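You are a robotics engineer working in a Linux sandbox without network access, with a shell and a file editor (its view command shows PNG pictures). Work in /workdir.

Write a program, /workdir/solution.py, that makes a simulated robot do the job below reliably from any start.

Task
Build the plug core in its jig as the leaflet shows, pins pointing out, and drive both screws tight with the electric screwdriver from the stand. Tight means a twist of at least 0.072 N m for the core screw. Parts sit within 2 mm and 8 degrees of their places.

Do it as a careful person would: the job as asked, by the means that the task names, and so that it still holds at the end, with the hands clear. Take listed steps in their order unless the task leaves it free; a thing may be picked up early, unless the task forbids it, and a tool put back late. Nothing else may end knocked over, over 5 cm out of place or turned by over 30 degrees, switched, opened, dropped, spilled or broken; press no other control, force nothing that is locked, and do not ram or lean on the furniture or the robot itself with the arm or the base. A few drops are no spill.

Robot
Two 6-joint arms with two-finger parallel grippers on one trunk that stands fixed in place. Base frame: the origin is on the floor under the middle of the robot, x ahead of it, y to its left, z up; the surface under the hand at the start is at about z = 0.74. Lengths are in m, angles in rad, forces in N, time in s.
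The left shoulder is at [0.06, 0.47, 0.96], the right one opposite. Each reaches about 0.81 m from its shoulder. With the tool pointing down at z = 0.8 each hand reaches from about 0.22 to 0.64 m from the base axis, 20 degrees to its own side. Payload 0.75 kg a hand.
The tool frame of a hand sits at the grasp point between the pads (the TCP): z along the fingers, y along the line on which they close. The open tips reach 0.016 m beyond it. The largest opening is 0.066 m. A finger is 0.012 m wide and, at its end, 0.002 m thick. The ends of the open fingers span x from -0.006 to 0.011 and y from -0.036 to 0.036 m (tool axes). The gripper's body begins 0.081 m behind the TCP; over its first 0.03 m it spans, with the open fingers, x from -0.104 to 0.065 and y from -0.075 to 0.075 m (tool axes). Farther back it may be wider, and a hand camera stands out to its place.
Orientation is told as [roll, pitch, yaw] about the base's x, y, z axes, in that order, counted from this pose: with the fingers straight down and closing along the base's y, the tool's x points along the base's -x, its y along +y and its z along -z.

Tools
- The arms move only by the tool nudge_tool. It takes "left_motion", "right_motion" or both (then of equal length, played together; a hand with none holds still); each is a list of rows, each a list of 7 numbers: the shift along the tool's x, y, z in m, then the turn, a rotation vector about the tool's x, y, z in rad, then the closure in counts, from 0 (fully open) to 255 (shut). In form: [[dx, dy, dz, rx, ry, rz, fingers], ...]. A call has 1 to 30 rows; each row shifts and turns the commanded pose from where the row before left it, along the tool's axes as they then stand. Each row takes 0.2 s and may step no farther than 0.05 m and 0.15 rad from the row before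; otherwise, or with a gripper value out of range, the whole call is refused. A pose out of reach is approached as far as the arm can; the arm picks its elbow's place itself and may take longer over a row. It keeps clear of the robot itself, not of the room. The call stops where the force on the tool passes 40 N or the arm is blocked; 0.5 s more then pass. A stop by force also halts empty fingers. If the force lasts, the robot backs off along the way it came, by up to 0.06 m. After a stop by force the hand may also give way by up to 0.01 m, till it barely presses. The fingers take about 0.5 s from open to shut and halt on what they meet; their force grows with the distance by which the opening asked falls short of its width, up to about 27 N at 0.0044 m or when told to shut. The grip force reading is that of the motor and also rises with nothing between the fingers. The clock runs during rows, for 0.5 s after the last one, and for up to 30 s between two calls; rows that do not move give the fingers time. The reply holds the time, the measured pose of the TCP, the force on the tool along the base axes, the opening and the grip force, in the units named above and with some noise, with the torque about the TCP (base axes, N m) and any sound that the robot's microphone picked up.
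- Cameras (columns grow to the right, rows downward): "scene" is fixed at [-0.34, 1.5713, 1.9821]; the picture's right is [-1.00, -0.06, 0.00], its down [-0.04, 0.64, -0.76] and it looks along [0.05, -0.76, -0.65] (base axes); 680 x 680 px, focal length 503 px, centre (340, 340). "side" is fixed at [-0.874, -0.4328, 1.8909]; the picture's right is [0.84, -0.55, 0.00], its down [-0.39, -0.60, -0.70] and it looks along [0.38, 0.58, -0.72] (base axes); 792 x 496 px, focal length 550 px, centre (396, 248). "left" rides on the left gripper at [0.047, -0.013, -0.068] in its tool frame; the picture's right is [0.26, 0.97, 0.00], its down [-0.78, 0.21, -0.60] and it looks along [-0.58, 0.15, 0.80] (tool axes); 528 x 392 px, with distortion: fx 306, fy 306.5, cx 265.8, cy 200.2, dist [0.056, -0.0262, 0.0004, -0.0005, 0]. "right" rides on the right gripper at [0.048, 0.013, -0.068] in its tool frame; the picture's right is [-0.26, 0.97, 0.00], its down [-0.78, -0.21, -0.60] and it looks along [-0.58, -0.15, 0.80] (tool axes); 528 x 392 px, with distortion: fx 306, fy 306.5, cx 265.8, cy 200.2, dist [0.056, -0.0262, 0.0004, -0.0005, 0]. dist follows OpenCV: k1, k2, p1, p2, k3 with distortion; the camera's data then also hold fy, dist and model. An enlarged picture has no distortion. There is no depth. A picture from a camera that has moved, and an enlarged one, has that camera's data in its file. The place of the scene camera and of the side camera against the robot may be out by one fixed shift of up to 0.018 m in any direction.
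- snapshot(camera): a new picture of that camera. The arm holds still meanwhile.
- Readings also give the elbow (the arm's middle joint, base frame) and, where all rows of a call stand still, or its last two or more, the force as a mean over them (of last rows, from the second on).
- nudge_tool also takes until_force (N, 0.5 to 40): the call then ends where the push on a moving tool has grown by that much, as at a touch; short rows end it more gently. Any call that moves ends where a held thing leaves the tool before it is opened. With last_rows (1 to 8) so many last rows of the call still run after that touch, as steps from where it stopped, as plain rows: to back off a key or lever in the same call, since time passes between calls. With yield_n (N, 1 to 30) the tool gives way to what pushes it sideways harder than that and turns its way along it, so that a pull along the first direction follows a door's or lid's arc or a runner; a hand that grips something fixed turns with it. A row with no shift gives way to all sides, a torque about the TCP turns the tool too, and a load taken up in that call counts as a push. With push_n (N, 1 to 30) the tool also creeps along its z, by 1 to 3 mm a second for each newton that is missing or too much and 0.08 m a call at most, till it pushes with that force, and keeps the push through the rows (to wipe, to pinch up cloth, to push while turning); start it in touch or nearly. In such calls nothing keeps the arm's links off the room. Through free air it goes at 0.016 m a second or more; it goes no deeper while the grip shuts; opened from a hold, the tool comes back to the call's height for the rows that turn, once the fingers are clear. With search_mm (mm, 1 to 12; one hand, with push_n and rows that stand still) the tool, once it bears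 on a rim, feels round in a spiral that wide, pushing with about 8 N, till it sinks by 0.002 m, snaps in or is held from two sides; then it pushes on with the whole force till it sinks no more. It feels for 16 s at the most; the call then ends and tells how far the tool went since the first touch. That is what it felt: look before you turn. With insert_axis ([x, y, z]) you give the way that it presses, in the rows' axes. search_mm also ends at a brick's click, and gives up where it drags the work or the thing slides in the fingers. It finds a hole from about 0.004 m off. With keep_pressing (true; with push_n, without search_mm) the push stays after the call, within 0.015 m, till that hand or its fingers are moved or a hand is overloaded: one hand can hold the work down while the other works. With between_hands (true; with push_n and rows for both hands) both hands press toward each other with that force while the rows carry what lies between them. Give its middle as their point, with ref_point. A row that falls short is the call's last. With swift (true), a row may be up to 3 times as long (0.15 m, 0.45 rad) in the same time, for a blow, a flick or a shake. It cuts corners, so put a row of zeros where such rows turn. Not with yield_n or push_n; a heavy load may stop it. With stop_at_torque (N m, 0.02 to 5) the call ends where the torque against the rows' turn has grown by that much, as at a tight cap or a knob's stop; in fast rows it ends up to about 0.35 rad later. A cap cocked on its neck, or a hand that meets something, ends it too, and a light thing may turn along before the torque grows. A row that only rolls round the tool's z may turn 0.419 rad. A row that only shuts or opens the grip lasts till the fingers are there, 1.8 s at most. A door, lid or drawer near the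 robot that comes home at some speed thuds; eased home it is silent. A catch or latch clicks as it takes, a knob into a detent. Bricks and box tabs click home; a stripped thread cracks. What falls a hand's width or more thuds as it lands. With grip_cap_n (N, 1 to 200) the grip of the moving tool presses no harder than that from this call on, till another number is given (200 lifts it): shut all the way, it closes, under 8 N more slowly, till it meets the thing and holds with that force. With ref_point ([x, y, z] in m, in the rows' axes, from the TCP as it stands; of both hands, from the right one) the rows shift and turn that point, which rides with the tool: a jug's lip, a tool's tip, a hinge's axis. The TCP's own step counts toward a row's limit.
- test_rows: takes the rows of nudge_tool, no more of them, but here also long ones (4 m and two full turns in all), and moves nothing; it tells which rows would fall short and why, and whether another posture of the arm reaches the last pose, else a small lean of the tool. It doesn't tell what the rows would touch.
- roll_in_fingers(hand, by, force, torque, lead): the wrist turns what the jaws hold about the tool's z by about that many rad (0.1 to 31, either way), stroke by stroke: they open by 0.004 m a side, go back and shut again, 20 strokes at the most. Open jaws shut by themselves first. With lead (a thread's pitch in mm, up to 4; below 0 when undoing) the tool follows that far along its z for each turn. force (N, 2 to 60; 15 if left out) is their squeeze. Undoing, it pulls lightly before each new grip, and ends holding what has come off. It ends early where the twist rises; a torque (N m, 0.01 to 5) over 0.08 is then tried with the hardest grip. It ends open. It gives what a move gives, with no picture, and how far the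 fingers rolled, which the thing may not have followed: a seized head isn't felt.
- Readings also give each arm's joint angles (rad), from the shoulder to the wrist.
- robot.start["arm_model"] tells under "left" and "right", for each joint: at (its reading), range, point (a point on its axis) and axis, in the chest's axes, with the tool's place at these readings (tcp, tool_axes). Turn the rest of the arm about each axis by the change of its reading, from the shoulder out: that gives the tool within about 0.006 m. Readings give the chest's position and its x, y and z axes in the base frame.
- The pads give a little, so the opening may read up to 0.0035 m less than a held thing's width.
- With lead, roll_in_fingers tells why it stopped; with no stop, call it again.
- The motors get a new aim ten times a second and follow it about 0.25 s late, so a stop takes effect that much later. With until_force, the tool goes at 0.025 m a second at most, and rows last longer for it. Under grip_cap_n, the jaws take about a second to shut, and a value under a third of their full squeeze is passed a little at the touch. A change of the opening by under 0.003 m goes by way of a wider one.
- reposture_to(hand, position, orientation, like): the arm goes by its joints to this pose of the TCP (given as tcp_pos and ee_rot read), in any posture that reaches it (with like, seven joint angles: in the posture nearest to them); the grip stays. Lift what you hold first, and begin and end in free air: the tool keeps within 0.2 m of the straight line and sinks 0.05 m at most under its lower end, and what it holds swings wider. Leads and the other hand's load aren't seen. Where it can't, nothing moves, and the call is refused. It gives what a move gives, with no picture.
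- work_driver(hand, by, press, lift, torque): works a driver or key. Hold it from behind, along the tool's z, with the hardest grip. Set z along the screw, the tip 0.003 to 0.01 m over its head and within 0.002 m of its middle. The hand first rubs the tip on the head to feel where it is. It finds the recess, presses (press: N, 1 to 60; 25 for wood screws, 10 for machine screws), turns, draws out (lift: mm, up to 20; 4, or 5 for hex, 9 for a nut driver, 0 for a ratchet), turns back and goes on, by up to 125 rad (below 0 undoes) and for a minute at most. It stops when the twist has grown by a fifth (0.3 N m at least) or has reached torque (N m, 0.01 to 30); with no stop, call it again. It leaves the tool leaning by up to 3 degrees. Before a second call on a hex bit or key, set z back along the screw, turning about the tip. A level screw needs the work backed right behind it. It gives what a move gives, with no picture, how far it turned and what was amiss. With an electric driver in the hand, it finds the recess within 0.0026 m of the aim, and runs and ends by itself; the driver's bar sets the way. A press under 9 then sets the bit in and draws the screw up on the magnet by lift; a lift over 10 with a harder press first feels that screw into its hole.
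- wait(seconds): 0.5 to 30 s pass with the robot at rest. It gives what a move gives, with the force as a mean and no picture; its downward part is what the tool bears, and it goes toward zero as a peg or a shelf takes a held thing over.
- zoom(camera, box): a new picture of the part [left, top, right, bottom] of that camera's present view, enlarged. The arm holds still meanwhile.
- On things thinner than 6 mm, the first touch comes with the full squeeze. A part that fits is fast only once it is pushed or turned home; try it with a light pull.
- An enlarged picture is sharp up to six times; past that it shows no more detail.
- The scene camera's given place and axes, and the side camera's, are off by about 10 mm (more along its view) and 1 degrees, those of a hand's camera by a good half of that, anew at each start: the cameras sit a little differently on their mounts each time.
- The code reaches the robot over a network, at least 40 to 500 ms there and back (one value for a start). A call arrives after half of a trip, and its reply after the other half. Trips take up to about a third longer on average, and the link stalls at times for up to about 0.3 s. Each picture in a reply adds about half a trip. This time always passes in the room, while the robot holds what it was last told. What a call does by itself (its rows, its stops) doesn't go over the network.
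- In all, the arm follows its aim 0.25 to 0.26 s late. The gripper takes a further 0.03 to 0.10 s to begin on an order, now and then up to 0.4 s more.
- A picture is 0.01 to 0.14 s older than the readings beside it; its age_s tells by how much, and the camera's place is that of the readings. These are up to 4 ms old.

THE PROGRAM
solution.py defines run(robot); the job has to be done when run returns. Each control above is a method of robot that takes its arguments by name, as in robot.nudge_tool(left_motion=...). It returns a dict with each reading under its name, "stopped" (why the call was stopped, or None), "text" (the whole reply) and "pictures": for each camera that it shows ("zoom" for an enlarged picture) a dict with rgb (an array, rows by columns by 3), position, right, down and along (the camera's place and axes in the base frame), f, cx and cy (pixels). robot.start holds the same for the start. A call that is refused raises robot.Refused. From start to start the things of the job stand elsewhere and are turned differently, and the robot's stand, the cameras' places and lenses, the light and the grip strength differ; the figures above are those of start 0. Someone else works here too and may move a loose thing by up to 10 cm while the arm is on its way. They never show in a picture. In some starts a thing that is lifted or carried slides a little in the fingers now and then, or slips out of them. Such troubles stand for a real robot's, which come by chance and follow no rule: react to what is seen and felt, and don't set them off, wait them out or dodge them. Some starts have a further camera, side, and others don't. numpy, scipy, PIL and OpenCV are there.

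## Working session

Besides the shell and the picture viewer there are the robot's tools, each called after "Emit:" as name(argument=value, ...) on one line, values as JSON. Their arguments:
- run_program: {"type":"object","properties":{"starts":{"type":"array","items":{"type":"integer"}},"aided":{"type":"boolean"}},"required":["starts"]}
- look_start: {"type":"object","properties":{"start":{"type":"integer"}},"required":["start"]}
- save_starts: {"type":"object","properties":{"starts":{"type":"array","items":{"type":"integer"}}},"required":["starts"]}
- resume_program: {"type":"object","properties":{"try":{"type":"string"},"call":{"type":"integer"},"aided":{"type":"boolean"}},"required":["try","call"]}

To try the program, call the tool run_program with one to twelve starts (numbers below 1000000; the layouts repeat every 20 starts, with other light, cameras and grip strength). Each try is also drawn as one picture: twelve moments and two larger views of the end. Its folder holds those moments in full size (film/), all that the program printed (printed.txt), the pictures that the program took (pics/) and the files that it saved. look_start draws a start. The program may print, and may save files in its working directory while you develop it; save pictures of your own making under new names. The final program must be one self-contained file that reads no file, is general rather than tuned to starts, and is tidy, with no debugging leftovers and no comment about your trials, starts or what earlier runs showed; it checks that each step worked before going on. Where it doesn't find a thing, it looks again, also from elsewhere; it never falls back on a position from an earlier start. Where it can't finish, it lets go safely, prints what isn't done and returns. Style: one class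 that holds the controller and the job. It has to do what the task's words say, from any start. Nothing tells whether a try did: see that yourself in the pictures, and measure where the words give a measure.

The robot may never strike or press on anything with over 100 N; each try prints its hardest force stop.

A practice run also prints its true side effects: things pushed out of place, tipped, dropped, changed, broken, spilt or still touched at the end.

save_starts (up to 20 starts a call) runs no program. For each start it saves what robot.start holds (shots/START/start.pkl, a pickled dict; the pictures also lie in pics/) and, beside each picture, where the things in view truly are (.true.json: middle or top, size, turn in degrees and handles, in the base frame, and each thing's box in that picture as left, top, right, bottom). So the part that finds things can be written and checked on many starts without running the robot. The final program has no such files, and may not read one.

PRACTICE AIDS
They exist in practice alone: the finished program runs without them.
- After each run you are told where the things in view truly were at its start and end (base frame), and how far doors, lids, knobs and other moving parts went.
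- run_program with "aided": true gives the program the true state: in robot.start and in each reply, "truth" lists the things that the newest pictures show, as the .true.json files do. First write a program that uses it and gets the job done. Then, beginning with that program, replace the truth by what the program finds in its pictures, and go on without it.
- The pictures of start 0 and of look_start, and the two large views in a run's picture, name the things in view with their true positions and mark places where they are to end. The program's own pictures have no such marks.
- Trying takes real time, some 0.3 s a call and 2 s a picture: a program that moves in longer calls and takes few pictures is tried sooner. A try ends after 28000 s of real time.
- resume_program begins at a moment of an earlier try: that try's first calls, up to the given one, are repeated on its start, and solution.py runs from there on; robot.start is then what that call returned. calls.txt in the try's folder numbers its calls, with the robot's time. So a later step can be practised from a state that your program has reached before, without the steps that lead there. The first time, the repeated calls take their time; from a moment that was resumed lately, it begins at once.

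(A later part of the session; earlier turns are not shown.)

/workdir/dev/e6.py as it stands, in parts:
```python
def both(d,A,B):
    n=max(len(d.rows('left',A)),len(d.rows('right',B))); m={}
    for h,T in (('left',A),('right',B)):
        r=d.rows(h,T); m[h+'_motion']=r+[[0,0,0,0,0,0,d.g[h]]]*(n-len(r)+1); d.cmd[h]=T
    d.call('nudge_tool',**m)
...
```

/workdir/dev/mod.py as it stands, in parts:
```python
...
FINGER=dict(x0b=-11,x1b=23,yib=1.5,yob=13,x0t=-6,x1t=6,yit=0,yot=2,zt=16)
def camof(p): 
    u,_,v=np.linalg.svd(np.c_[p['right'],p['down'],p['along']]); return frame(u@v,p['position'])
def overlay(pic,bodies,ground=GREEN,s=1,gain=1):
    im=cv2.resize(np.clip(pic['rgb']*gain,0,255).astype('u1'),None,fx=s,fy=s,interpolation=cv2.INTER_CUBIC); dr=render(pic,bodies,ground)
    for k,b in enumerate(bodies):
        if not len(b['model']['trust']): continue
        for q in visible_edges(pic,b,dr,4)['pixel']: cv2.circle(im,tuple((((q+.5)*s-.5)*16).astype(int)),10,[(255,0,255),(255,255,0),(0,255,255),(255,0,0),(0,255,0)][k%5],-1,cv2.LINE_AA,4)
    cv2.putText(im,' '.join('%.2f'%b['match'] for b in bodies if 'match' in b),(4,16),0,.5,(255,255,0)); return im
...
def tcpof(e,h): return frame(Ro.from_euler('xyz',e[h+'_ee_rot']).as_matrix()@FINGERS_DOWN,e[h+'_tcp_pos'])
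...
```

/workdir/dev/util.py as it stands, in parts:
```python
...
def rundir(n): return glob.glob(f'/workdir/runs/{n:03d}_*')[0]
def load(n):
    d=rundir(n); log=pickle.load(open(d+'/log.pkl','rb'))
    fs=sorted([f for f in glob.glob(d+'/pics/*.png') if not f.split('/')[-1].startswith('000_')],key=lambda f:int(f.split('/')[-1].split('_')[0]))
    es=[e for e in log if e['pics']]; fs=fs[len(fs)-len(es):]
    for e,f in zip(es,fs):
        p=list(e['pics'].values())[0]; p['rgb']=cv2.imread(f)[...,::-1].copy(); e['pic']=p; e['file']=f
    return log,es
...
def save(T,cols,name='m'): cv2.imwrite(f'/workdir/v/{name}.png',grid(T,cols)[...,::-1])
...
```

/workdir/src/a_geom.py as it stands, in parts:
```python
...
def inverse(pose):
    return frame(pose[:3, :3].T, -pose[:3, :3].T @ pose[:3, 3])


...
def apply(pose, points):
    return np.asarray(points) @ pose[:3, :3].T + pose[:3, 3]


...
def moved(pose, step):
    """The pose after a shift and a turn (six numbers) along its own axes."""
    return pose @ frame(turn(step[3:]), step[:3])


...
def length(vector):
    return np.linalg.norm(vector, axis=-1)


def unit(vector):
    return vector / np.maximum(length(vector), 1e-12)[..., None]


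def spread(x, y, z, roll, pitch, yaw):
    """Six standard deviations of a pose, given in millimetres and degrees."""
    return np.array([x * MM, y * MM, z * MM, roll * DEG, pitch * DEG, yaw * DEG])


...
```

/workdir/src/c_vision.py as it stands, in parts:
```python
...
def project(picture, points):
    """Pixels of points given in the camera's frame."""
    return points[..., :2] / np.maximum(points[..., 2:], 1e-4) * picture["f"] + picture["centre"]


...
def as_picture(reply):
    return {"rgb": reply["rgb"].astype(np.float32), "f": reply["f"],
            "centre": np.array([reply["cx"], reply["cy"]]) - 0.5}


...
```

```bash
cd /workdir && cat dev/base.py dev/kin.py dev/util.py dev/mod.py dev/e6.py
```

```text
import numpy as np, pickle, cv2, time, os
from scipy.spatial.transform import Rotation as Ro
np.set_printoptions(precision=4,suppress=True,linewidth=200)
R0=np.diag([-1.,1,-1])
def T_(R=None,p=(0,0,0)):
    T=np.eye(4)
    if R is not None: T[:3,:3]=R
    T[:3,3]=p; return T
def rv(v): return Ro.from_rotvec(v).as_matrix()
def tool(p,yaw=0,pitch=0,roll=0):
    "deg; pitch>0: fingers point forward (away from camera side)"
    return T_(Ro.from_euler('xyz',[roll,-pitch,yaw],degrees=True).as_matrix()@R0,p)
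class Dev:
    def __init__(s,robot):
        s.robot=robot; s.r=robot.start; s.log=[]
        s.cmd={h:s.pose(h) for h in ('left','right')}; s.g={'left':0,'right':0}; s.n=0
    def pose(s,h):
        return T_(Ro.from_euler('xyz',s.r[h+'_ee_rot']).as_matrix()@R0,s.r[h+'_tcp_pos'])
    def call(s,name,tag='',**k):
        r=getattr(s.robot,name)(**k); s.n+=1
        if 'left_tcp_pos' in r: s.r=r
        e={a:b for a,b in s.r.items() if a not in('pictures',)}
        e.update(n=s.n,name=name,tag=tag,args=k,cmd={h:s.cmd[h].copy() for h in s.cmd},truth=r.get('truth'),text=r['text'],
                 pics={c:{a:b for a,b in p.items() if a!='rgb'} for c,p in r.get('pictures',{}).items()})
        s.log.append(e); pickle.dump(s.log,open('log.pkl','wb'))
        if r.get('stopped'): print(s.n,'STOPPED',r['stopped'])
        return r
    def rows(s,h,T,st=0.03,an=0.12):
        A=s.cmd[h]; w=Ro.from_matrix(A[:3,:3].T@T[:3,:3]).as_rotvec(); d=T[:3,3]-A[:3,3]
        n=int(max(1,np.ceil(np.linalg.norm(d)/st),np.ceil(np.linalg.norm(w)/an)))
        out=[];Rc=A[:3,:3]
        for i in range(n):
            out.append([float(x) for x in Rc.T@d/n]+[float(x) for x in w/n]+[s.g[h]]); Rc=Rc@rv(w/n)
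        return out
    def go(s,h,T,st=0.03,an=0.12,hold=0,tag='',**k):
        R=s.rows(h,T,st,an)+[[0,0,0,0,0,0,s.g[h]]]*hold; s.cmd[h]=T.copy()
        for i in range(0,len(R),30):
            r=s.call('nudge_tool',tag,**{h+'_motion':R[i:i+30]},**k)
            if r.get('stopped'): break
        return r
    def by(s,h,d,**k):
        T=s.cmd[h].copy(); T[:3,3]+=d; return s.go(h,T,**k)
    def grip(s,h,g,n=2,**k):
        s.g[h]=g; return s.call('nudge_tool',**{h+'_motion':[[0,0,0,0,0,0,g]]*n},**k)
    def snap(s,h,tag=''): return s.call('snapshot',tag,camera=h)['pictures'][h]
    def zoom(s,h,u=264,v=196,z=2,tag=''):
        w,hh=528/z,392/z; l=int(np.clip(u-w/2,0,528-w));t=int(np.clip(v-hh/2,0,392-hh))
        return s.call('zoom',tag,camera=h,box=[l,t,int(l+w),int(t+hh)])['pictures']['zoom']
    def show(s,h,msg=''):
        P=s.pose(h);C=s.cmd[h]
        print(s.n,msg,'t',s.r['time_s'],'pos',P[:3,3],'err',((P[:3,3]-C[:3,3])*1000).round(1),Ro.from_matrix(P[:3,:3]@C[:3,:3].T).as_rotvec(degrees=True).round(2),'F',s.r[h+'_contact_force'],'w',s.r[h+'_width'],s.r[h+'_finger_force'],'q',s.r[h+'_joint angles'])
    def aim(s,h,P,dist,yaw=0,pitch=0,roll=0):
        sg=1 if h=='right' else -1
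        T=tool((0,0,0),yaw,pitch,roll); c=np.array([.0475,.013*sg,-.068])+dist*np.array([-.58,-.15*sg,.8])
        T[:3,3]=np.array(P)-T[:3,:3]@c; return T
def Rz(a): c,s=np.cos(a),np.sin(a); return np.array([[c,-s,0],[s,c,0],[0,0,1]])
def Ry(a): c,s=np.cos(a),np.sin(a); return np.array([[c,0,s],[0,1,0],[-s,0,c]])
L1,L2,L3=0.30594,0.30,0.19974
SH={'left':np.array([.06,.47,.96]),'right':np.array([.06,-.47,.96])}
def fk(h,u):
    A=Rz(u[0]);U=A@Ry(u[1]);F=U@Ry(u[2]);R=F@Rz(u[3])@Ry(u[4])@Rz(u[5])
    return T_(R,SH[h]+L1*U[:,2]+L2*F[:,2]+L3*R[:,2])
def ik(h,T):
    w=T[:3,3]-L3*T[:3,2]-SH[h]; d=np.linalg.norm(w)
    b=np.arccos(np.clip((d*d-L1*L1-L2*L2)/(2*L1*L2),-1,1)); a=np.arctan2(w[1],w[0])
    e=np.arccos(w[2]/d)-np.arctan2(L2*np.sin(b),L1+L2*np.cos(b))
    M=(Rz(a)@Ry(e+b)).T@T[:3,:3]
    return np.array([a,e,b,np.arctan2(M[1,2],M[0,2]),np.arccos(M[2,2]),np.arctan2(M[2,1],-M[2,0])])
import pickle,glob,cv2,numpy as np,json
from scipy.spatial.transform import Rotation as Ro
np.set_printoptions(precision=3,suppress=True,linewidth=200)
def rundir(n): return glob.glob(f'/workdir/runs/{n:03d}_*')[0]
def load(n):
    d=rundir(n); log=pickle.load(open(d+'/log.pkl','rb'))
    fs=sorted([f for f in glob.glob(d+'/pics/*.png') if not f.split('/')[-1].startswith('000_')],key=lambda f:int(f.split('/')[-1].split('_')[0]))
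    es=[e for e in log if e['pics']]; fs=fs[len(fs)-len(es):]
    for e,f in zip(es,fs):
        p=list(e['pics'].values())[0]; p['rgb']=cv2.imread(f)[...,::-1].copy(); e['pic']=p; e['file']=f
    return log,es
def proj(p,P):
    d=P-p['position']; x=d@p['right'];y=d@p['down'];z=d@p['along']
    x=x/z;y=y/z
    if 'dist' in p:
        k1,k2,p1,p2,k3=p['dist'];r2=x*x+y*y;k=1+k1*r2+k2*r2*r2
        x,y=x*k+2*p1*x*y+p2*(r2+2*x*x),y*k+p1*(r2+2*y*y)+2*p2*x*y
    return (x*p['f']+p['cx']).astype('f'),(y*p.get('fy',p['f'])+p['cy']).astype('f')
def grid(T,cols):
    H=max(t.shape[0] for t in T);W=max(t.shape[1] for t in T)
    T=[np.pad(t,((0,H-t.shape[0]),(0,W-t.shape[1]),(0,0))) for t in T]
    while len(T)%cols: T.append(T[0]*0)
    return np.vstack([np.hstack(T[i:i+cols]) for i in range(0,len(T),cols)])
def save(T,cols,name='m'): cv2.imwrite(f'/workdir/v/{name}.png',grid(T,cols)[...,::-1])
def rect(p,T,xr,yr,s,tick=10):
    X,Y=np.meshgrid(np.arange(xr[0],xr[1],1/s),np.arange(yr[1],yr[0],-1/s))
    P=np.stack([X,Y,0*X],-1)/1000@T[:3,:3].T+T[:3,3]
    im=cv2.remap(p['rgb'],*proj(p,P),cv2.INTER_CUBIC)
    for x in range(-200,201,tick):
        for y in range(-200,201,tick):
            cv2.circle(im,(int(round((x-xr[0])*s)),int(round((yr[1]-y)*s))),3 if x==0==y else 1,(255,0,255),-1)
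    return im
def P_(p,yaw=0):
    T=np.eye(4);T[:3,:3]=Ro.from_euler('z',yaw,degrees=True).as_matrix();T[:3,3]=p;return T
def plot(series,W=800,H=250,title='',xs=None,lim=None):
    im=np.full((H,W,3),255,'u1'); cols=[(0,0,0),(255,0,0),(0,150,0),(0,0,255),(200,0,200),(0,170,170),(220,140,0),(130,130,130)]
    al=np.concatenate([np.ravel(s) for s in series]); lo,hi=lim or (np.nanmin(al),np.nanmax(al)); hi+=1e-9
    fy=lambda v:(H-8-(np.asarray(v)-lo)/(hi-lo)*(H-26))
    if lo<0<hi: cv2.line(im,(0,int(fy(0))),(W,int(fy(0))),(200,200,200))
    for k,s in enumerate(series):
        x=np.linspace(5,W-5,len(s)) if xs is None else 5+(np.asarray(xs)-np.min(xs))/np.ptp(xs)*(W-10)
        pts=np.c_[x,fy(s)].astype('i4')
        if xs is None: cv2.polylines(im,[pts],False,cols[k%8],1,cv2.LINE_AA)
        for p in pts: cv2.circle(im,tuple(map(int,p)),1 if xs is None else 2,cols[k%8],-1)
    cv2.putText(im,f'{title} [{lo:.3g},{hi:.3g}]',(4,13),0,0.45,(0,0,0)); cv2.rectangle(im,(0,0),(W-1,H-1),(0,0,0)); return im
# parametric models for measuring
from util import *
for f in ('a_geom','c_vision'): exec(open(f'/workdir/src/{f}.py').read())
GREEN=(62,110,88);BLUE=(60,105,220);GREY=(112,118,126);STEEL=(175,180,182);IVORY=(245,242,220);ORANGE=(225,100,55);BLACK=(45,45,46);BRASS=(215,180,90)
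def jig(p):
    r=p['r'];cx=p['cx'];g=p['g'];h=p['h'];w=p['w'];c=p['c']
    a=np.arccos(g/r)/DEG; b=np.arcsin(w/r)/DEG
    back=np.vstack([(-g,h),arc(c,90,180,(p['x0']+c,h-c),5),arc(c,180,270,(p['x0']+c,c-h),5),(-g,-h),arc(r,180+a,180-a,count=14)])
    front=np.vstack([(g,-h),arc(c,270,360,(p['x1']-c,c-h),5),arc(c,0,90,(p['x1']-c,h-c),5),(g,h),arc(r,a,b,count=4),(p['n'],w),(p['n'],-w),arc(r,-b,-a,count=4)])
    return solid(prism(box(cx-p['X'],cx+p['X'],-p['Y'],p['Y'],p['R']),-p['t'],0,STEEL,wall=GREEN,trust=(.5,0,0)),*[prism(o,0,p['z'],IVORY,trust=(1,0,0)) for o in (back,front)])
JIG=dict(r=25.7,cx=0,g=14.5,h=31,w=12.7,c=5,x0=-37,x1=47,n=36,X=62,Y=47,R=5,t=8,z=5)
def shell(p):
    po=[(box(p['f0'],p['f1'],s*p['fy']-p['fw'],s*p['fy']+p['fw']),4,.3) for s in(1,-1)]+[(box(p['d0'],p['d1'],-p['dw'],p['dw']),4,.3),(box(p['c0'],p['c1'],-p['cw'],p['cw']),4,.35),(box(p['p0'],p['p1'],-p['pw'],p['pw']),4,.4)]+[(arc(p['hr'],centre=(p['hx'],s*p['hy']),count=16),4,.3) for s in(1,-1)]
    return solid(prism(keyhole(p['R'],p['n'],p['w']),0,p['zf'],np.array(GREY)*.75,wall=np.array(GREY)*.45),prism(keyhole(p['r'],p['n'],p['w']),p['zf'],12,GREY,pockets=po,wall=np.array(GREY)*.5,trust=(1,1,0)))
SHELL=dict(f0=-5.8,f1=17.8,fy=7,fw=2.8,d0=-8.5,d1=19,dw=2.3,c0=-19.5,c1=-10,cw=6.8,p0=20.5,p1=33,pw=9.3,hr=2.9,hx=0,hy=17,R=25,r=22.5,n=35,w=12,zf=8)
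def cover(p):
    po=[(arc(p['hr'],centre=(p['hx'],s*p['hy']),count=16),14.5,.3) for s in(1,-1)]
    return solid(prism(arc(p['R'],30,330,count=36),0,14,GREY,trust=(0,1,.3)),prism(keyhole(p['R'],p['n'],p['w']),14,16,GREY,pockets=po,trust=(1,1,.3)))
COVER=dict(R=25,n=33,w=11.2,hr=3.2,hx=0,hy=17)
def holder(p):
    return solid(prism(box(-p['X'],p['X'],-p['Y'],p['Y'],p['R']),0,10,ORANGE,pockets=[(box(p['c0'],p['c1'],p['y0'],p['y1']),4,.6)],wall=np.array(ORANGE)*.4))
HOLDER=dict(X=82,Y=42,R=8,c0=-68,c1=-58,y0=-29,y1=-15.5)
def finger(p,s):
    o=lambda x0,x1,y0,y1: box(x0,x1,*sorted((s*y0,s*y1)))
    return solid(prism(o(p['x0b'],p['x1b'],p['yib'],p['yob']),-30,p['zt'],BLACK,top=o(p['x0t'],p['x1t'],p['yit'],p['yot']),wall=BLACK,trust=(1,1,0)),
      prism(o(-14,36,3,17),-55,-30,BLACK,top=o(p['x0b'],p['x1b'],p['yib'],p['yob']),wall=BLACK,trust=(0,0,0)))
FINGER=dict(x0b=-11,x1b=23,yib=1.5,yob=13,x0t=-6,x1t=6,yit=0,yot=2,zt=16)
def camof(p): 
    u,_,v=np.linalg.svd(np.c_[p['right'],p['down'],p['along']]); return frame(u@v,p['position'])
def overlay(pic,bodies,ground=GREEN,s=1,gain=1):
    im=cv2.resize(np.clip(pic['rgb']*gain,0,255).astype('u1'),None,fx=s,fy=s,interpolation=cv2.INTER_CUBIC); dr=render(pic,bodies,ground)
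    for k,b in enumerate(bodies):
        if not len(b['model']['trust']): continue
        for q in visible_edges(pic,b,dr,4)['pixel']: cv2.circle(im,tuple((((q+.5)*s-.5)*16).astype(int)),10,[(255,0,255),(255,255,0),(0,255,255),(255,0,0),(0,255,0)][k%5],-1,cv2.LINE_AA,4)
    cv2.putText(im,' '.join('%.2f'%b['match'] for b in bodies if 'match' in b),(4,16),0,.5,(255,255,0)); return im
def fit1(pic,model,pose,ground,coarse=True,others=()):
    b=dict(model=model,pose=pose,groups=['s']); g={'s':dict(pose=pose,spread=spread(10,10,10,5,5,5),step=np.zeros(6))}; B=[b]+list(others)
    if coarse:
        sc,st=best_shift(shrunk(pic,3),B,g,'s',ground,30,[(0,0,z*MM,0,0,a*DEG) for a in(-4,0,4) for z in (-6,0,6)]); move_group(B,g,'s',st)
        refine(shrunk(pic,2),B,g,ground,(8,5))
    refine(pic,B,g,ground,(6,4,3)); b['doubt']=g['s']['doubt']; return b
def measure(build,P,free,views,ground,iters=4):
    "views: list of dict(pic,pose,others); joint fit of the shape's numbers and the poses"
    P=dict(P)
    for it in range(iters):
        m=build(P); ms=[build({**P,k:P[k]+.05}) for k in free]; A=np.eye(len(free))*1.0; bb=np.zeros(len(free))
        for v in views:
            b=fit1(v['pic'],m,v['pose'],v.get('ground',ground),False,v.get('others',())); v['pose']=b['pose']; v['body']=b
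            e=visible_edges(v['pic'],b,render(v['pic'],[b]+list(v.get('others',())),v.get('ground',ground)),3); pl,st=edge_candidates(v['pic'],e,6)
            sg=3 if it<2 else 1.5
            od=st*np.exp(-.5*(pl/sg)**2); k=od.argmax(1); r=pl[np.arange(len(k)),k]; w=od.max(1)*e['trust']
            d=m['end']-m['start']; t=np.einsum('nec,ec->ne',e['local'][:,None]-m['start'],d)/(d*d).sum(1); t=np.clip(t,0,1)
            ei=length(m['start']+t[...,None]*d-e['local'][:,None]).argmin(1); t=t[np.arange(len(ei)),ei][:,None]
            Jp=edge_jacobian(v['pic'],apply(b['pose'],e['local']),e['normal'],b['pose'])
            Js=np.array([(Jp[:,:3]*(q['start'][ei]*(1-t)+q['end'][ei]*t-e['local'])).sum(1)/.05 for q in ms]).T
            H=np.linalg.inv(Jp.T@(Jp*w[:,None]))@(Jp*w[:,None]).T; Js=Js-Jp@(H@Js); r=r-Jp@(H@r)
            A+=Js.T@(Js*w[:,None]); bb+=Js.T@(w*r)
        x=np.linalg.solve(A,bb)
        for k,dx in zip(free,x): P[k]=round(float(P[k]+dx),2)
    print(P); return P
def fingers_of(e,h,P=None,mount=None):
    tcp=frame(Ro.from_euler('xyz',e[h+'_ee_rot']).as_matrix()@FINGERS_DOWN,e[h+'_tcp_pos']); t=inverse(camof(e['pic']))@tcp if mount is None else inverse(mount)
    return [dict(model=finger(P or FINGER,s),pose=t@frame(None,(0,s*e[h+'_width']/2,0)),groups=[]) for s in (1,-1)]
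JIG={'r': 25.58, 'cx': 0, 'g': 14.13, 'h': 31.13, 'w': 12.51, 'c': 5.03, 'x0': -36.16, 'x1': 46.26, 'n': 35.63, 'X': 62, 'Y': 45.98, 'R': 5, 't': 8, 'z': 6.02}
COVER={'R': 25, 'n': 32.85, 'w': 11.13, 'hr': 2.95, 'hx': 0, 'hy': 16.45}
SHELL={'f0': -5.43, 'f1': 17.32, 'fy': 6.78, 'fw': 2.54, 'd0': -7.94, 'd1': 18.85, 'dw': 2.05, 'c0': -18.41, 'c1': -9.69, 'cw': 6.35, 'p0': 20.64, 'p1': 32.41, 'pw': 8.91, 'hr': 2.76, 'hx': 0, 'hy': 16.48, 'R': 25, 'r': 22.0, 'n': 34.93, 'w': 12.02, 'zf': 8.5}
HOLDER={'X': 82, 'Y': 41.84, 'R': 7.82, 'c0': -66.72, 'c1': -57.17, 'y0': -28.74, 'y1': -15.43}
def tcpof(e,h): return frame(Ro.from_euler('xyz',e[h+'_ee_rot']).as_matrix()@FINGERS_DOWN,e[h+'_tcp_pos'])
def undist(p):
    if 'dist' not in p: return as_picture(p)
    K=np.array([[p['f'],0,p['cx']-.5],[0,p['fy'],p['cy']-.5],[0,0,1]]); K2=K.copy();K2[0,0]=K2[1,1]=315
    return as_picture(dict(p,rgb=cv2.undistort(p['rgb'],K,np.array(p['dist']),None,K2),f=315))
def both(d,A,B):
    n=max(len(d.rows('left',A)),len(d.rows('right',B))); m={}
    for h,T in (('left',A),('right',B)):
        r=d.rows(h,T); m[h+'_motion']=r+[[0,0,0,0,0,0,d.g[h]]]*(n-len(r)+1); d.cmd[h]=T
    d.call('nudge_tool',**m)
def run(robot):
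    d=Dev(robot)
    for pitch in (22,4,-15):
        both(d,tool((0.27,0.2,1.08),-10,pitch),tool((0.27,-0.2,1.08),10,pitch))
        for h in d.cmd: d.zoom(h,z=1,tag='over')
    for g in (100,215):
        d.g=dict(left=g,right=g); both(d,d.cmd['left'],d.cmd['right'])
        for h in d.cmd: d.zoom(h,z=1.5,v=220,tag='finger')
```

```bash
cd /workdir/dev && python - <<'E'
import re
s=open('util.py').read()
s=s.replace("def rundir(n): return glob.glob(f'/workdir/runs/{n:03d}_*')[0]","def rundir(n,s='*'): return glob.glob(f'/workdir/runs/{n:03d}_start{s}')[0]")
s=s.replace("def load(n):\n    d=rundir(n);","def load(n,s='*'):\n    d=rundir(n,s);")
open('util.py','w').write(s)
E
python - <<'E'
from util import *
T=[]
for s in (0,1):
    log,es=load(7,s)
    T+=[e['pic']['rgb'] for e in es[:6]]
save(T,4)
E
```

```text
(no output)
```

View /workdir/v/m.png

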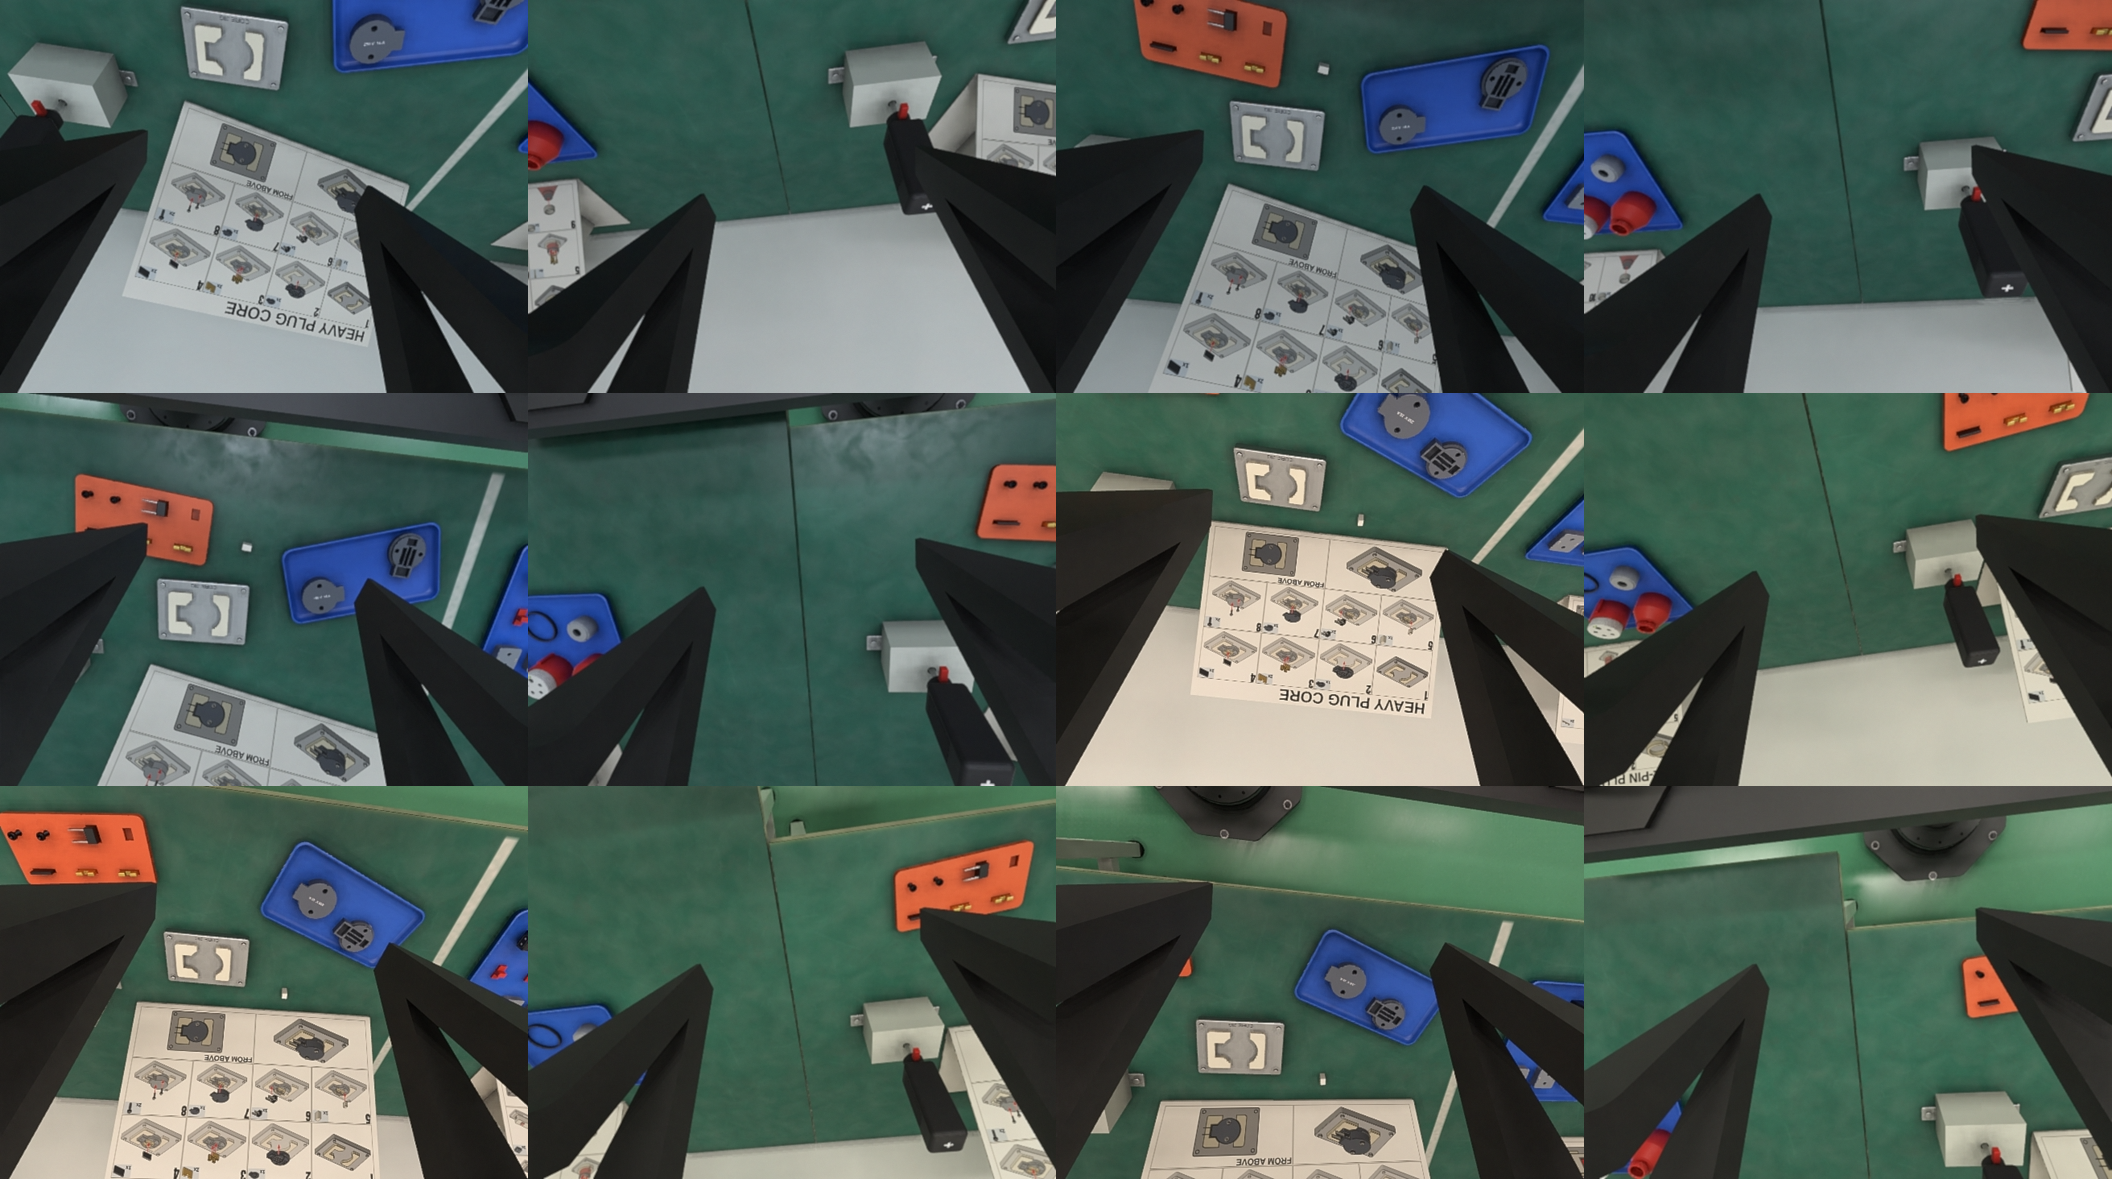

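View /workdir/start0/pics/000_scene.png

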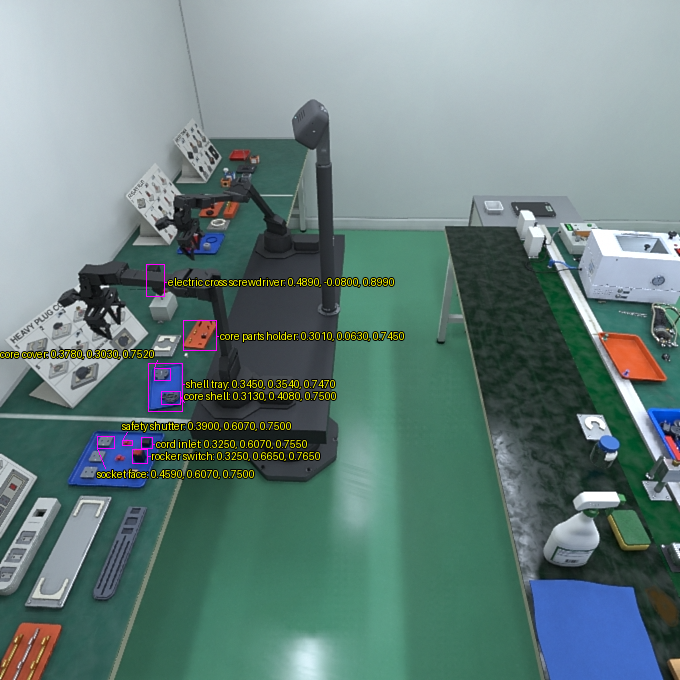

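```bash
cd /workdir/dev && python - <<'E'
from util import *
T=[]
for s in (1,):
    log,es=load(7,s)
    for e in es[:2]+es[6:]:
        im=e['pic']['rgb']; T.append((255*(im/255.)**0.5).astype('u1')); print(e['left_width'],e['right_width'],e['pic']['f'])
save(T,2)
E
cat m3.py
```

```text
0.066 0.0662 312.6
0.066 0.0662 312.6
0.04 0.04 465.8
0.04 0.04 465.8
0.01 0.0101 465.8
0.01 0.0101 465.8
from mod import *
def both(p,w):
    o=lambda s,x0,x1,y0,y1: box(x0,x1,*sorted((s*(y0+w/2),s*(y1+w/2))))
    return solid(*[q for s in (1,-1) for q in (prism(o(s,p['x0b'],p['x1b'],p['yib'],p['yob']),-30,p['zt'],BLACK,top=o(s,p['x0t'],p['x1t'],p['yit'],p['yot']),wall=BLACK,trust=(1,1,0)),
      prism(o(s,-17,30,2,15),-50,-30,BLACK,top=o(s,p['x0b'],p['x1b'],p['yib'],p['yob']),wall=BLACK,trust=(0,0,0)))])
from scipy.optimize import least_squares
if __name__=='__main__':
  log,es=load(3); T=[]
  V=[(undist(e['pic']),e['left_width']*1000) for e in es[14:19]+[es[2],es[8]]]; t0=inverse(camof(es[14]['pic']))@tcpof(es[14],'left')
  b=fit1(V[0][0],both(FINGER,V[0][1]),t0,(120,170,150)); print(step_between(t0,b['pose']))
  for pic,w in V[:6]: T.append(overlay(pic,[dict(model=both(FINGER,w),pose=b['pose'])],gain=1.3))
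  save(T,3)
```

View /workdir/v/m.png

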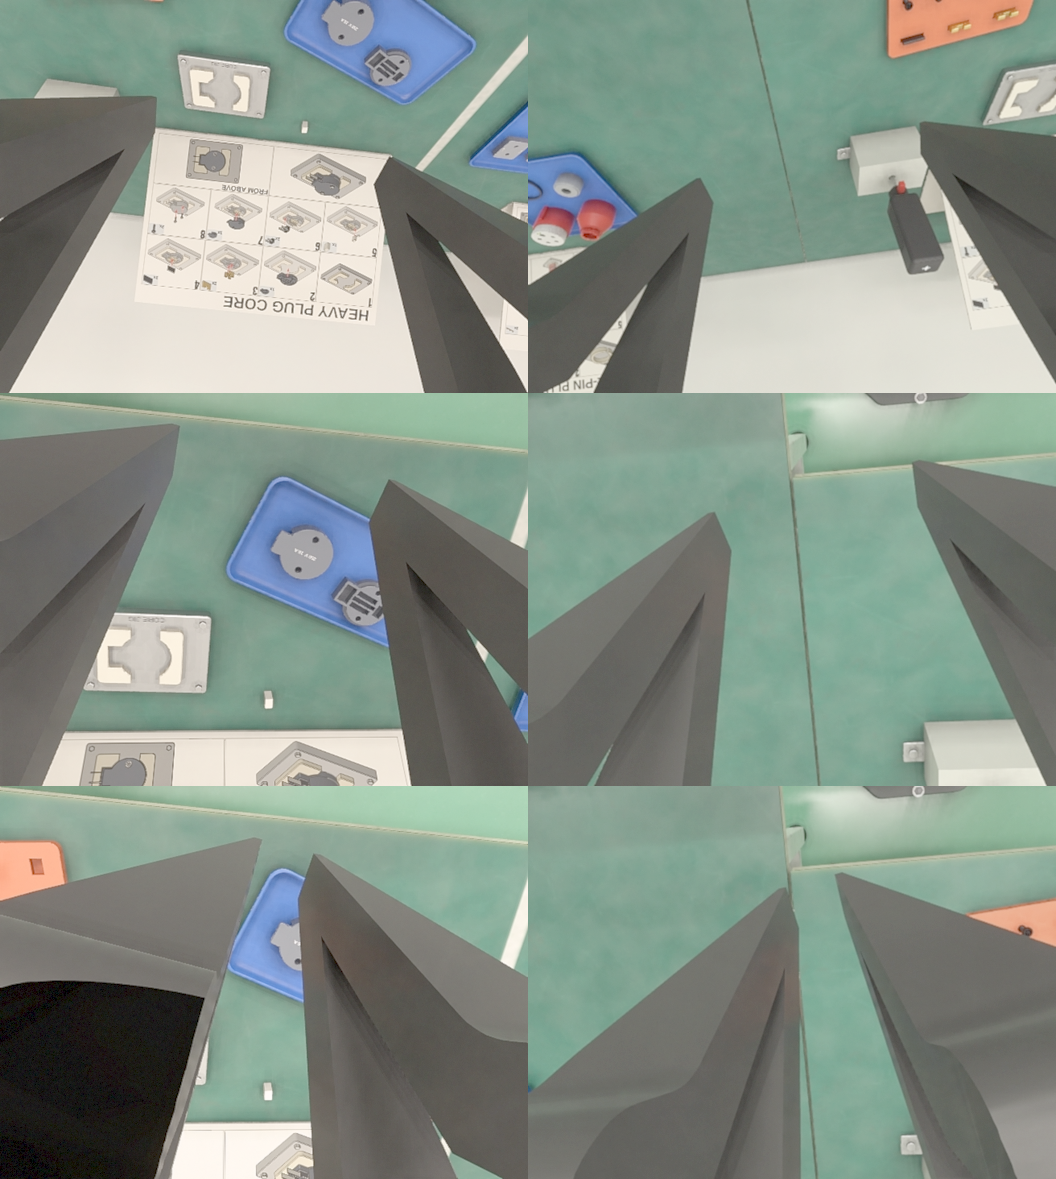

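```bash
cd /workdir/dev && cat > m4.py <<'E'
from mod import *
from scipy.optimize import least_squares
from scipy.sparse import lil_matrix
S=(0,1,2,3,4,5,6,8,9,10)
V=[];M0=[]
for s in S:
    log,es=load(7,s)
    for hi,h in enumerate(HANDS):
        M0.append(inverse(camof(es[hi]['pic']))@tcpof(es[hi],h))
        for e in (es[hi],es[6+hi],es[8+hi]):
            pic=as_picture(e['pic']); rgb=cv2.GaussianBlur(pic['rgb'],(0,0),1)
            sat=(rgb.max(2)-rgb.min(2))/(rgb.max(2)+25)
            m=((sat<0.17)&(rgb.max(2)<95)).astype('u1'); m=cv2.morphologyEx(m,cv2.MORPH_OPEN,np.ones((3,3)))
            cs=[c[:,0] for c in cv2.findContours(m,cv2.RETR_EXTERNAL,cv2.CHAIN_APPROX_NONE)[0] if cv2.contourArea(c)>5000]
            P=np.vstack(cs); P=P[(P[:,0]>3)&(P[:,0]<524)&(P[:,1]>3)&(P[:,1]<388)][::4]
            V.append(dict(k=len(M0)-1,pic=pic,w=e[h+'_width']*1000,P=P.astype(float),m=m,h=h,s=s))
keys=['x0b','x1b','yib','yob','yot','x0t','x1t']
F=dict(FINGER,x0b=-17,x1b=17,yob=11,yib=1)
def corners(p,w,s):
    return np.array([(x,s*(y+w/2),z) for xs,ys,z in (((p['x0b'],p['x1b']),(p['yib'],p['yob']),-30),((p['x0t'],p['x1t']),(p['yit'],p['yot']),16)) for x in xs for y in ys])*MM
def res1(v,p,T):
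    out=[]
    for s in (1,-1):
        q=project(v['pic'],apply(T,corners(p,v['w'],s))); H=q[cv2.convexHull(q.astype('f'),returnPoints=False)[:,0]]
        d=unit(np.roll(H,-1,0)-H); n=d[:,::-1]*(1,-1)
        out.append(((v['Q'][:,None]-H)*n).sum(2).max(1))
    return np.minimum(*out)
sp=spread(3,3,3,.6,.6,.6)
def Tof(x,k): return inverse(moved(inverse(M0[k]),x[len(keys)+6*k:len(keys)+6*k+6]*sp))
def fun(x):
    p=dict(F,**dict(zip(keys,x)))
    return np.concatenate([res1(v,p,Tof(x,v['k'])) for v in V]+[x[len(keys):]*.7,[(p['x0t']+p['x1t'])*10]])
x=np.r_[[F[k] for k in keys],np.zeros(6*len(M0))]
for it,fs in enumerate((10,3,1)):
    p=dict(F,**dict(zip(keys,x)))
    for v in V:
        tips=project(v['pic'],apply(Tof(x,v['k']),[(0,s*v['w']/2000,.016) for s in(1,-1)]))
        v['Q']=v['P'][length(v['P'][:,None]-tips).min(1)<v['pic']['f']*(.42 if v['w']>20 else .25)]
        if it: v['Q']=v['Q'][abs(res1(v,p,Tof(x,v['k'])))<4*fs]
    n=len(fun(x)); J=lil_matrix((n,len(x))); J[:,:len(keys)]=1; i=0
    for v in V: J[i:i+len(v['Q']),len(keys)+6*v['k']:len(keys)+6*v['k']+6]=1; i+=len(v['Q'])
    for j in range(6*len(M0)): J[i+j,len(keys)+j]=1
    r=least_squares(fun,x,jac_sparsity=J,loss='soft_l1',f_scale=fs,max_nfev=40); x=r.x
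    print(dict(zip(keys,x.round(2).tolist())),np.median(abs(r.fun)))
X=x[len(keys):].reshape(-1,2,6)*[3,3,3,.6,.6,.6]; print(X.mean(0),X.std(0))
p=dict(F,**dict(zip(keys,x))); from m3 import both
save([overlay(v['pic'],[dict(model=both(p,v['w']),pose=Tof(x,v['k']))],gain=1.4) for v in V[6:12]],3)
pickle.dump((p,{(v['s'],v['h']):Tof(x,v['k']) for v in V}),open('fing.pkl','wb'))
E
time python m4.py
```

```text
{'x0b': -25.16, 'x1b': 8.68, 'yib': 14.27, 'yob': 4.26, 'yot': 0.84, 'x0t': -0.32, 'x1t': 0.42} 2.201332236120672
{'x0b': -21.14, 'x1b': 9.97, 'yib': 15.76, 'yob': 3.34, 'yot': -0.14, 'x0t': -1.16, 'x1t': 1.17} 0.9111991320628849
{'x0b': -22.86, 'x1b': 12.96, 'yib': 22.42, 'yob': 4.9, 'yot': 1.74, 'x0t': -4.4, 'x1t': 4.41} 0.5552537529963253
[[-0.443  4.213  4.258  0.691  0.312  0.069]
 [ 1.676  4.717  4.316  0.521 -3.178 -0.605]] [[ 2.573  3.85   4.22   0.616  0.513  0.349]
 [11.08   4.004  6.702  0.469  7.109  1.987]]
real	0m14.990s
user	0m16.770s
sys	0m0.348s
```

View /workdir/v/m.png

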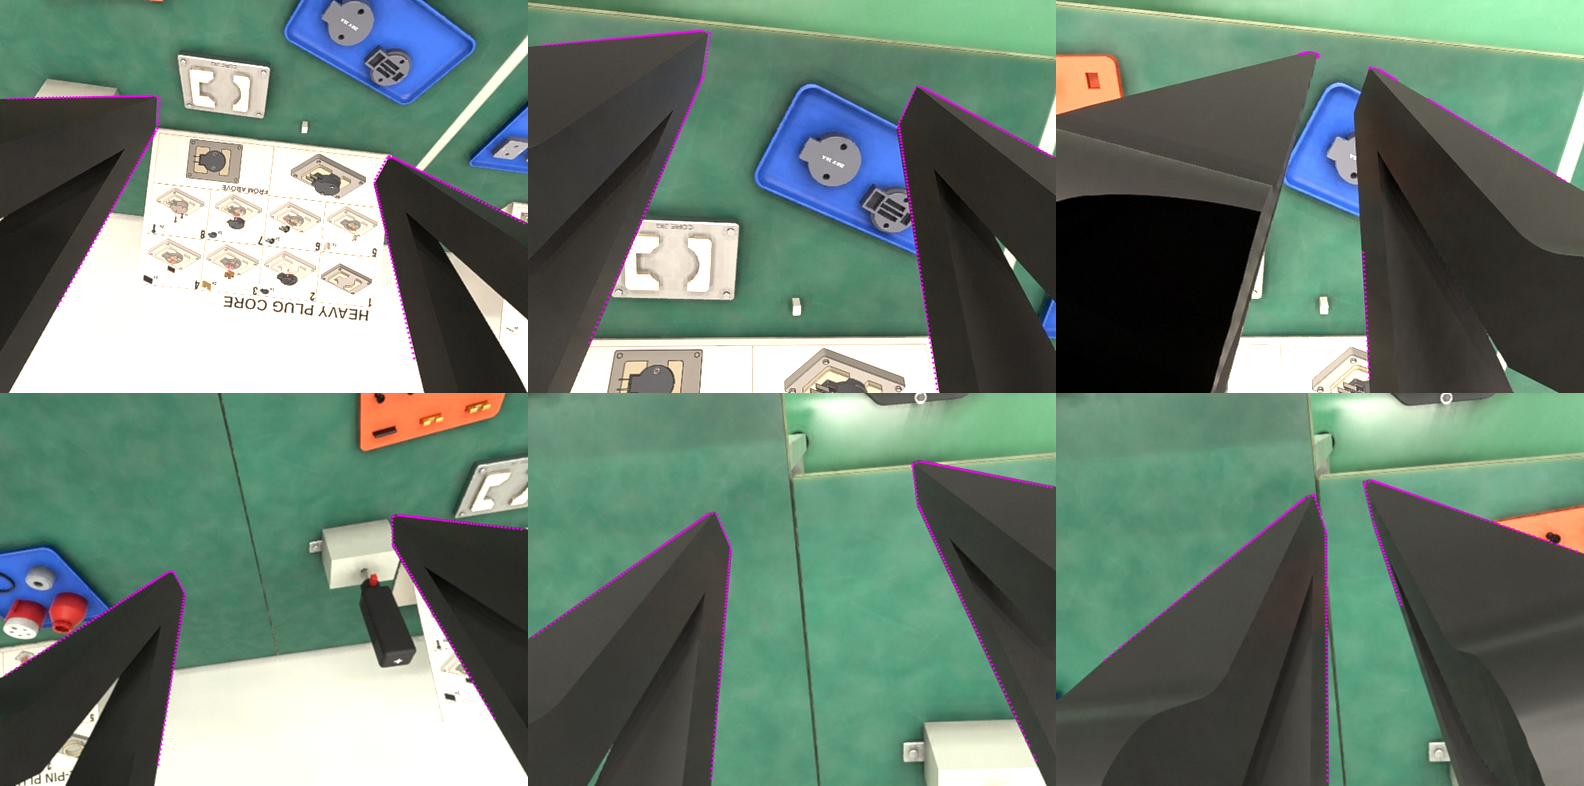

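```bash
cd /workdir/dev && python - <<'E'
s=open('m4.py').read()
s=s.replace("F=dict(FINGER,x0b=-17,x1b=17,yob=11,yib=1)","F=dict(FINGER,x0b=-17,x1b=17,yob=21,yib=4,x0t=1,x1t=10.5)")
s=s.replace("[(p['x0t']+p['x1t'])*10]","[0]").replace("'x0t','x1t']","'x0t','x1t','yit','zt']").replace("p['yot']),16))","p['yot']),p['zt']))")
s=s.replace("for it,fs in enumerate((10,3,1)):","for it,fs in enumerate((10,5,3,2,1,.7)):")
s=s.replace("if it: v['Q']","if it>1: v['Q']")
s=s.replace("    return np.concatenate([res1(v,p,Tof(x,v['k'])) for v in V]","    rb=lambda r: np.sign(r)*fs*np.sqrt(np.log1p((r/fs)**2))\n    return np.concatenate([rb(res1(v,p,Tof(x,v['k']))+.5) for v in V]").replace("loss='soft_l1',f_scale=fs,","").replace("*.7,","*max(1.5,fs*1.5),")
s+="\nprint([round(float(np.median(abs(res1(v,p,Tof(x,v['k']))+.5))),2) for v in V])"
open('m4.py','w').write(s)
E
time python m4.py
```

```text
{'x0b': -14.23, 'x1b': 18.5, 'yib': 3.71, 'yob': 13.94, 'yot': 0.22, 'x0t': -0.76, 'x1t': 8.26, 'yit': 2.66, 'zt': 8.78} 1.2594815648240116
{'x0b': -16.21, 'x1b': 18.23, 'yib': 4.39, 'yob': 21.13, 'yot': 0.27, 'x0t': -0.97, 'x1t': 8.86, 'yit': 1.72, 'zt': 15.23} 0.6274175086393483
{'x0b': -16.4, 'x1b': 18.26, 'yib': 4.41, 'yob': 21.61, 'yot': 0.24, 'x0t': -0.83, 'x1t': 8.99, 'yit': 1.7, 'zt': 15.58} 0.5266679929509642
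{'x0b': -16.34, 'x1b': 18.25, 'yib': 4.39, 'yob': 21.61, 'yot': 0.23, 'x0t': -0.81, 'x1t': 9.01, 'yit': 1.71, 'zt': 15.52} 0.4990832387011402
{'x0b': -16.27, 'x1b': 18.23, 'yib': 4.37, 'yob': 21.66, 'yot': 0.23, 'x0t': -0.75, 'x1t': 9.07, 'yit': 1.7, 'zt': 15.46} 0.45213209398340826
{'x0b': -16.26, 'x1b': 18.21, 'yib': 4.37, 'yob': 21.74, 'yot': 0.23, 'x0t': -0.76, 'x1t': 9.08, 'yit': 1.69, 'zt': 15.46} 0.41833546469055716
[[ 1.422  0.093  0.679  0.041 -0.133 -0.117]
 [-3.865  1.164 -0.019  0.033 -0.409  0.147]] [[2.437 3.837 4.353 0.532 0.421 0.329]
 [1.42  4.083 5.702 0.221 0.413 0.363]]
[0.35, 0.57, 0.72, 0.74, 0.33, 0.4, 0.48, 0.42, 0.51, 0.47, 0.35, 0.37, 0.38, 0.52, 0.76, 0.48, 0.38, 0.49, 0.47, 0.49, 0.74, 0.43, 0.55, 1.1, 0.4, 0.4, 0.33, 0.72, 0.51, 0.46, 0.44, 0.44, 0.5, 0.75, 0.53, 0.56, 0.45, 0.36, 0.47, 0.43, 0.34, 0.55, 0.36, 0.36, 0.62, 0.49, 0.43, 0.66, 0.38, 0.31, 0.45, 0.52, 0.36, 0.32, 0.74, 0.39, 0.33, 0.5, 0.41, 0.39]
real	0m21.567s
user	0m23.902s
sys	0m0.234s
```

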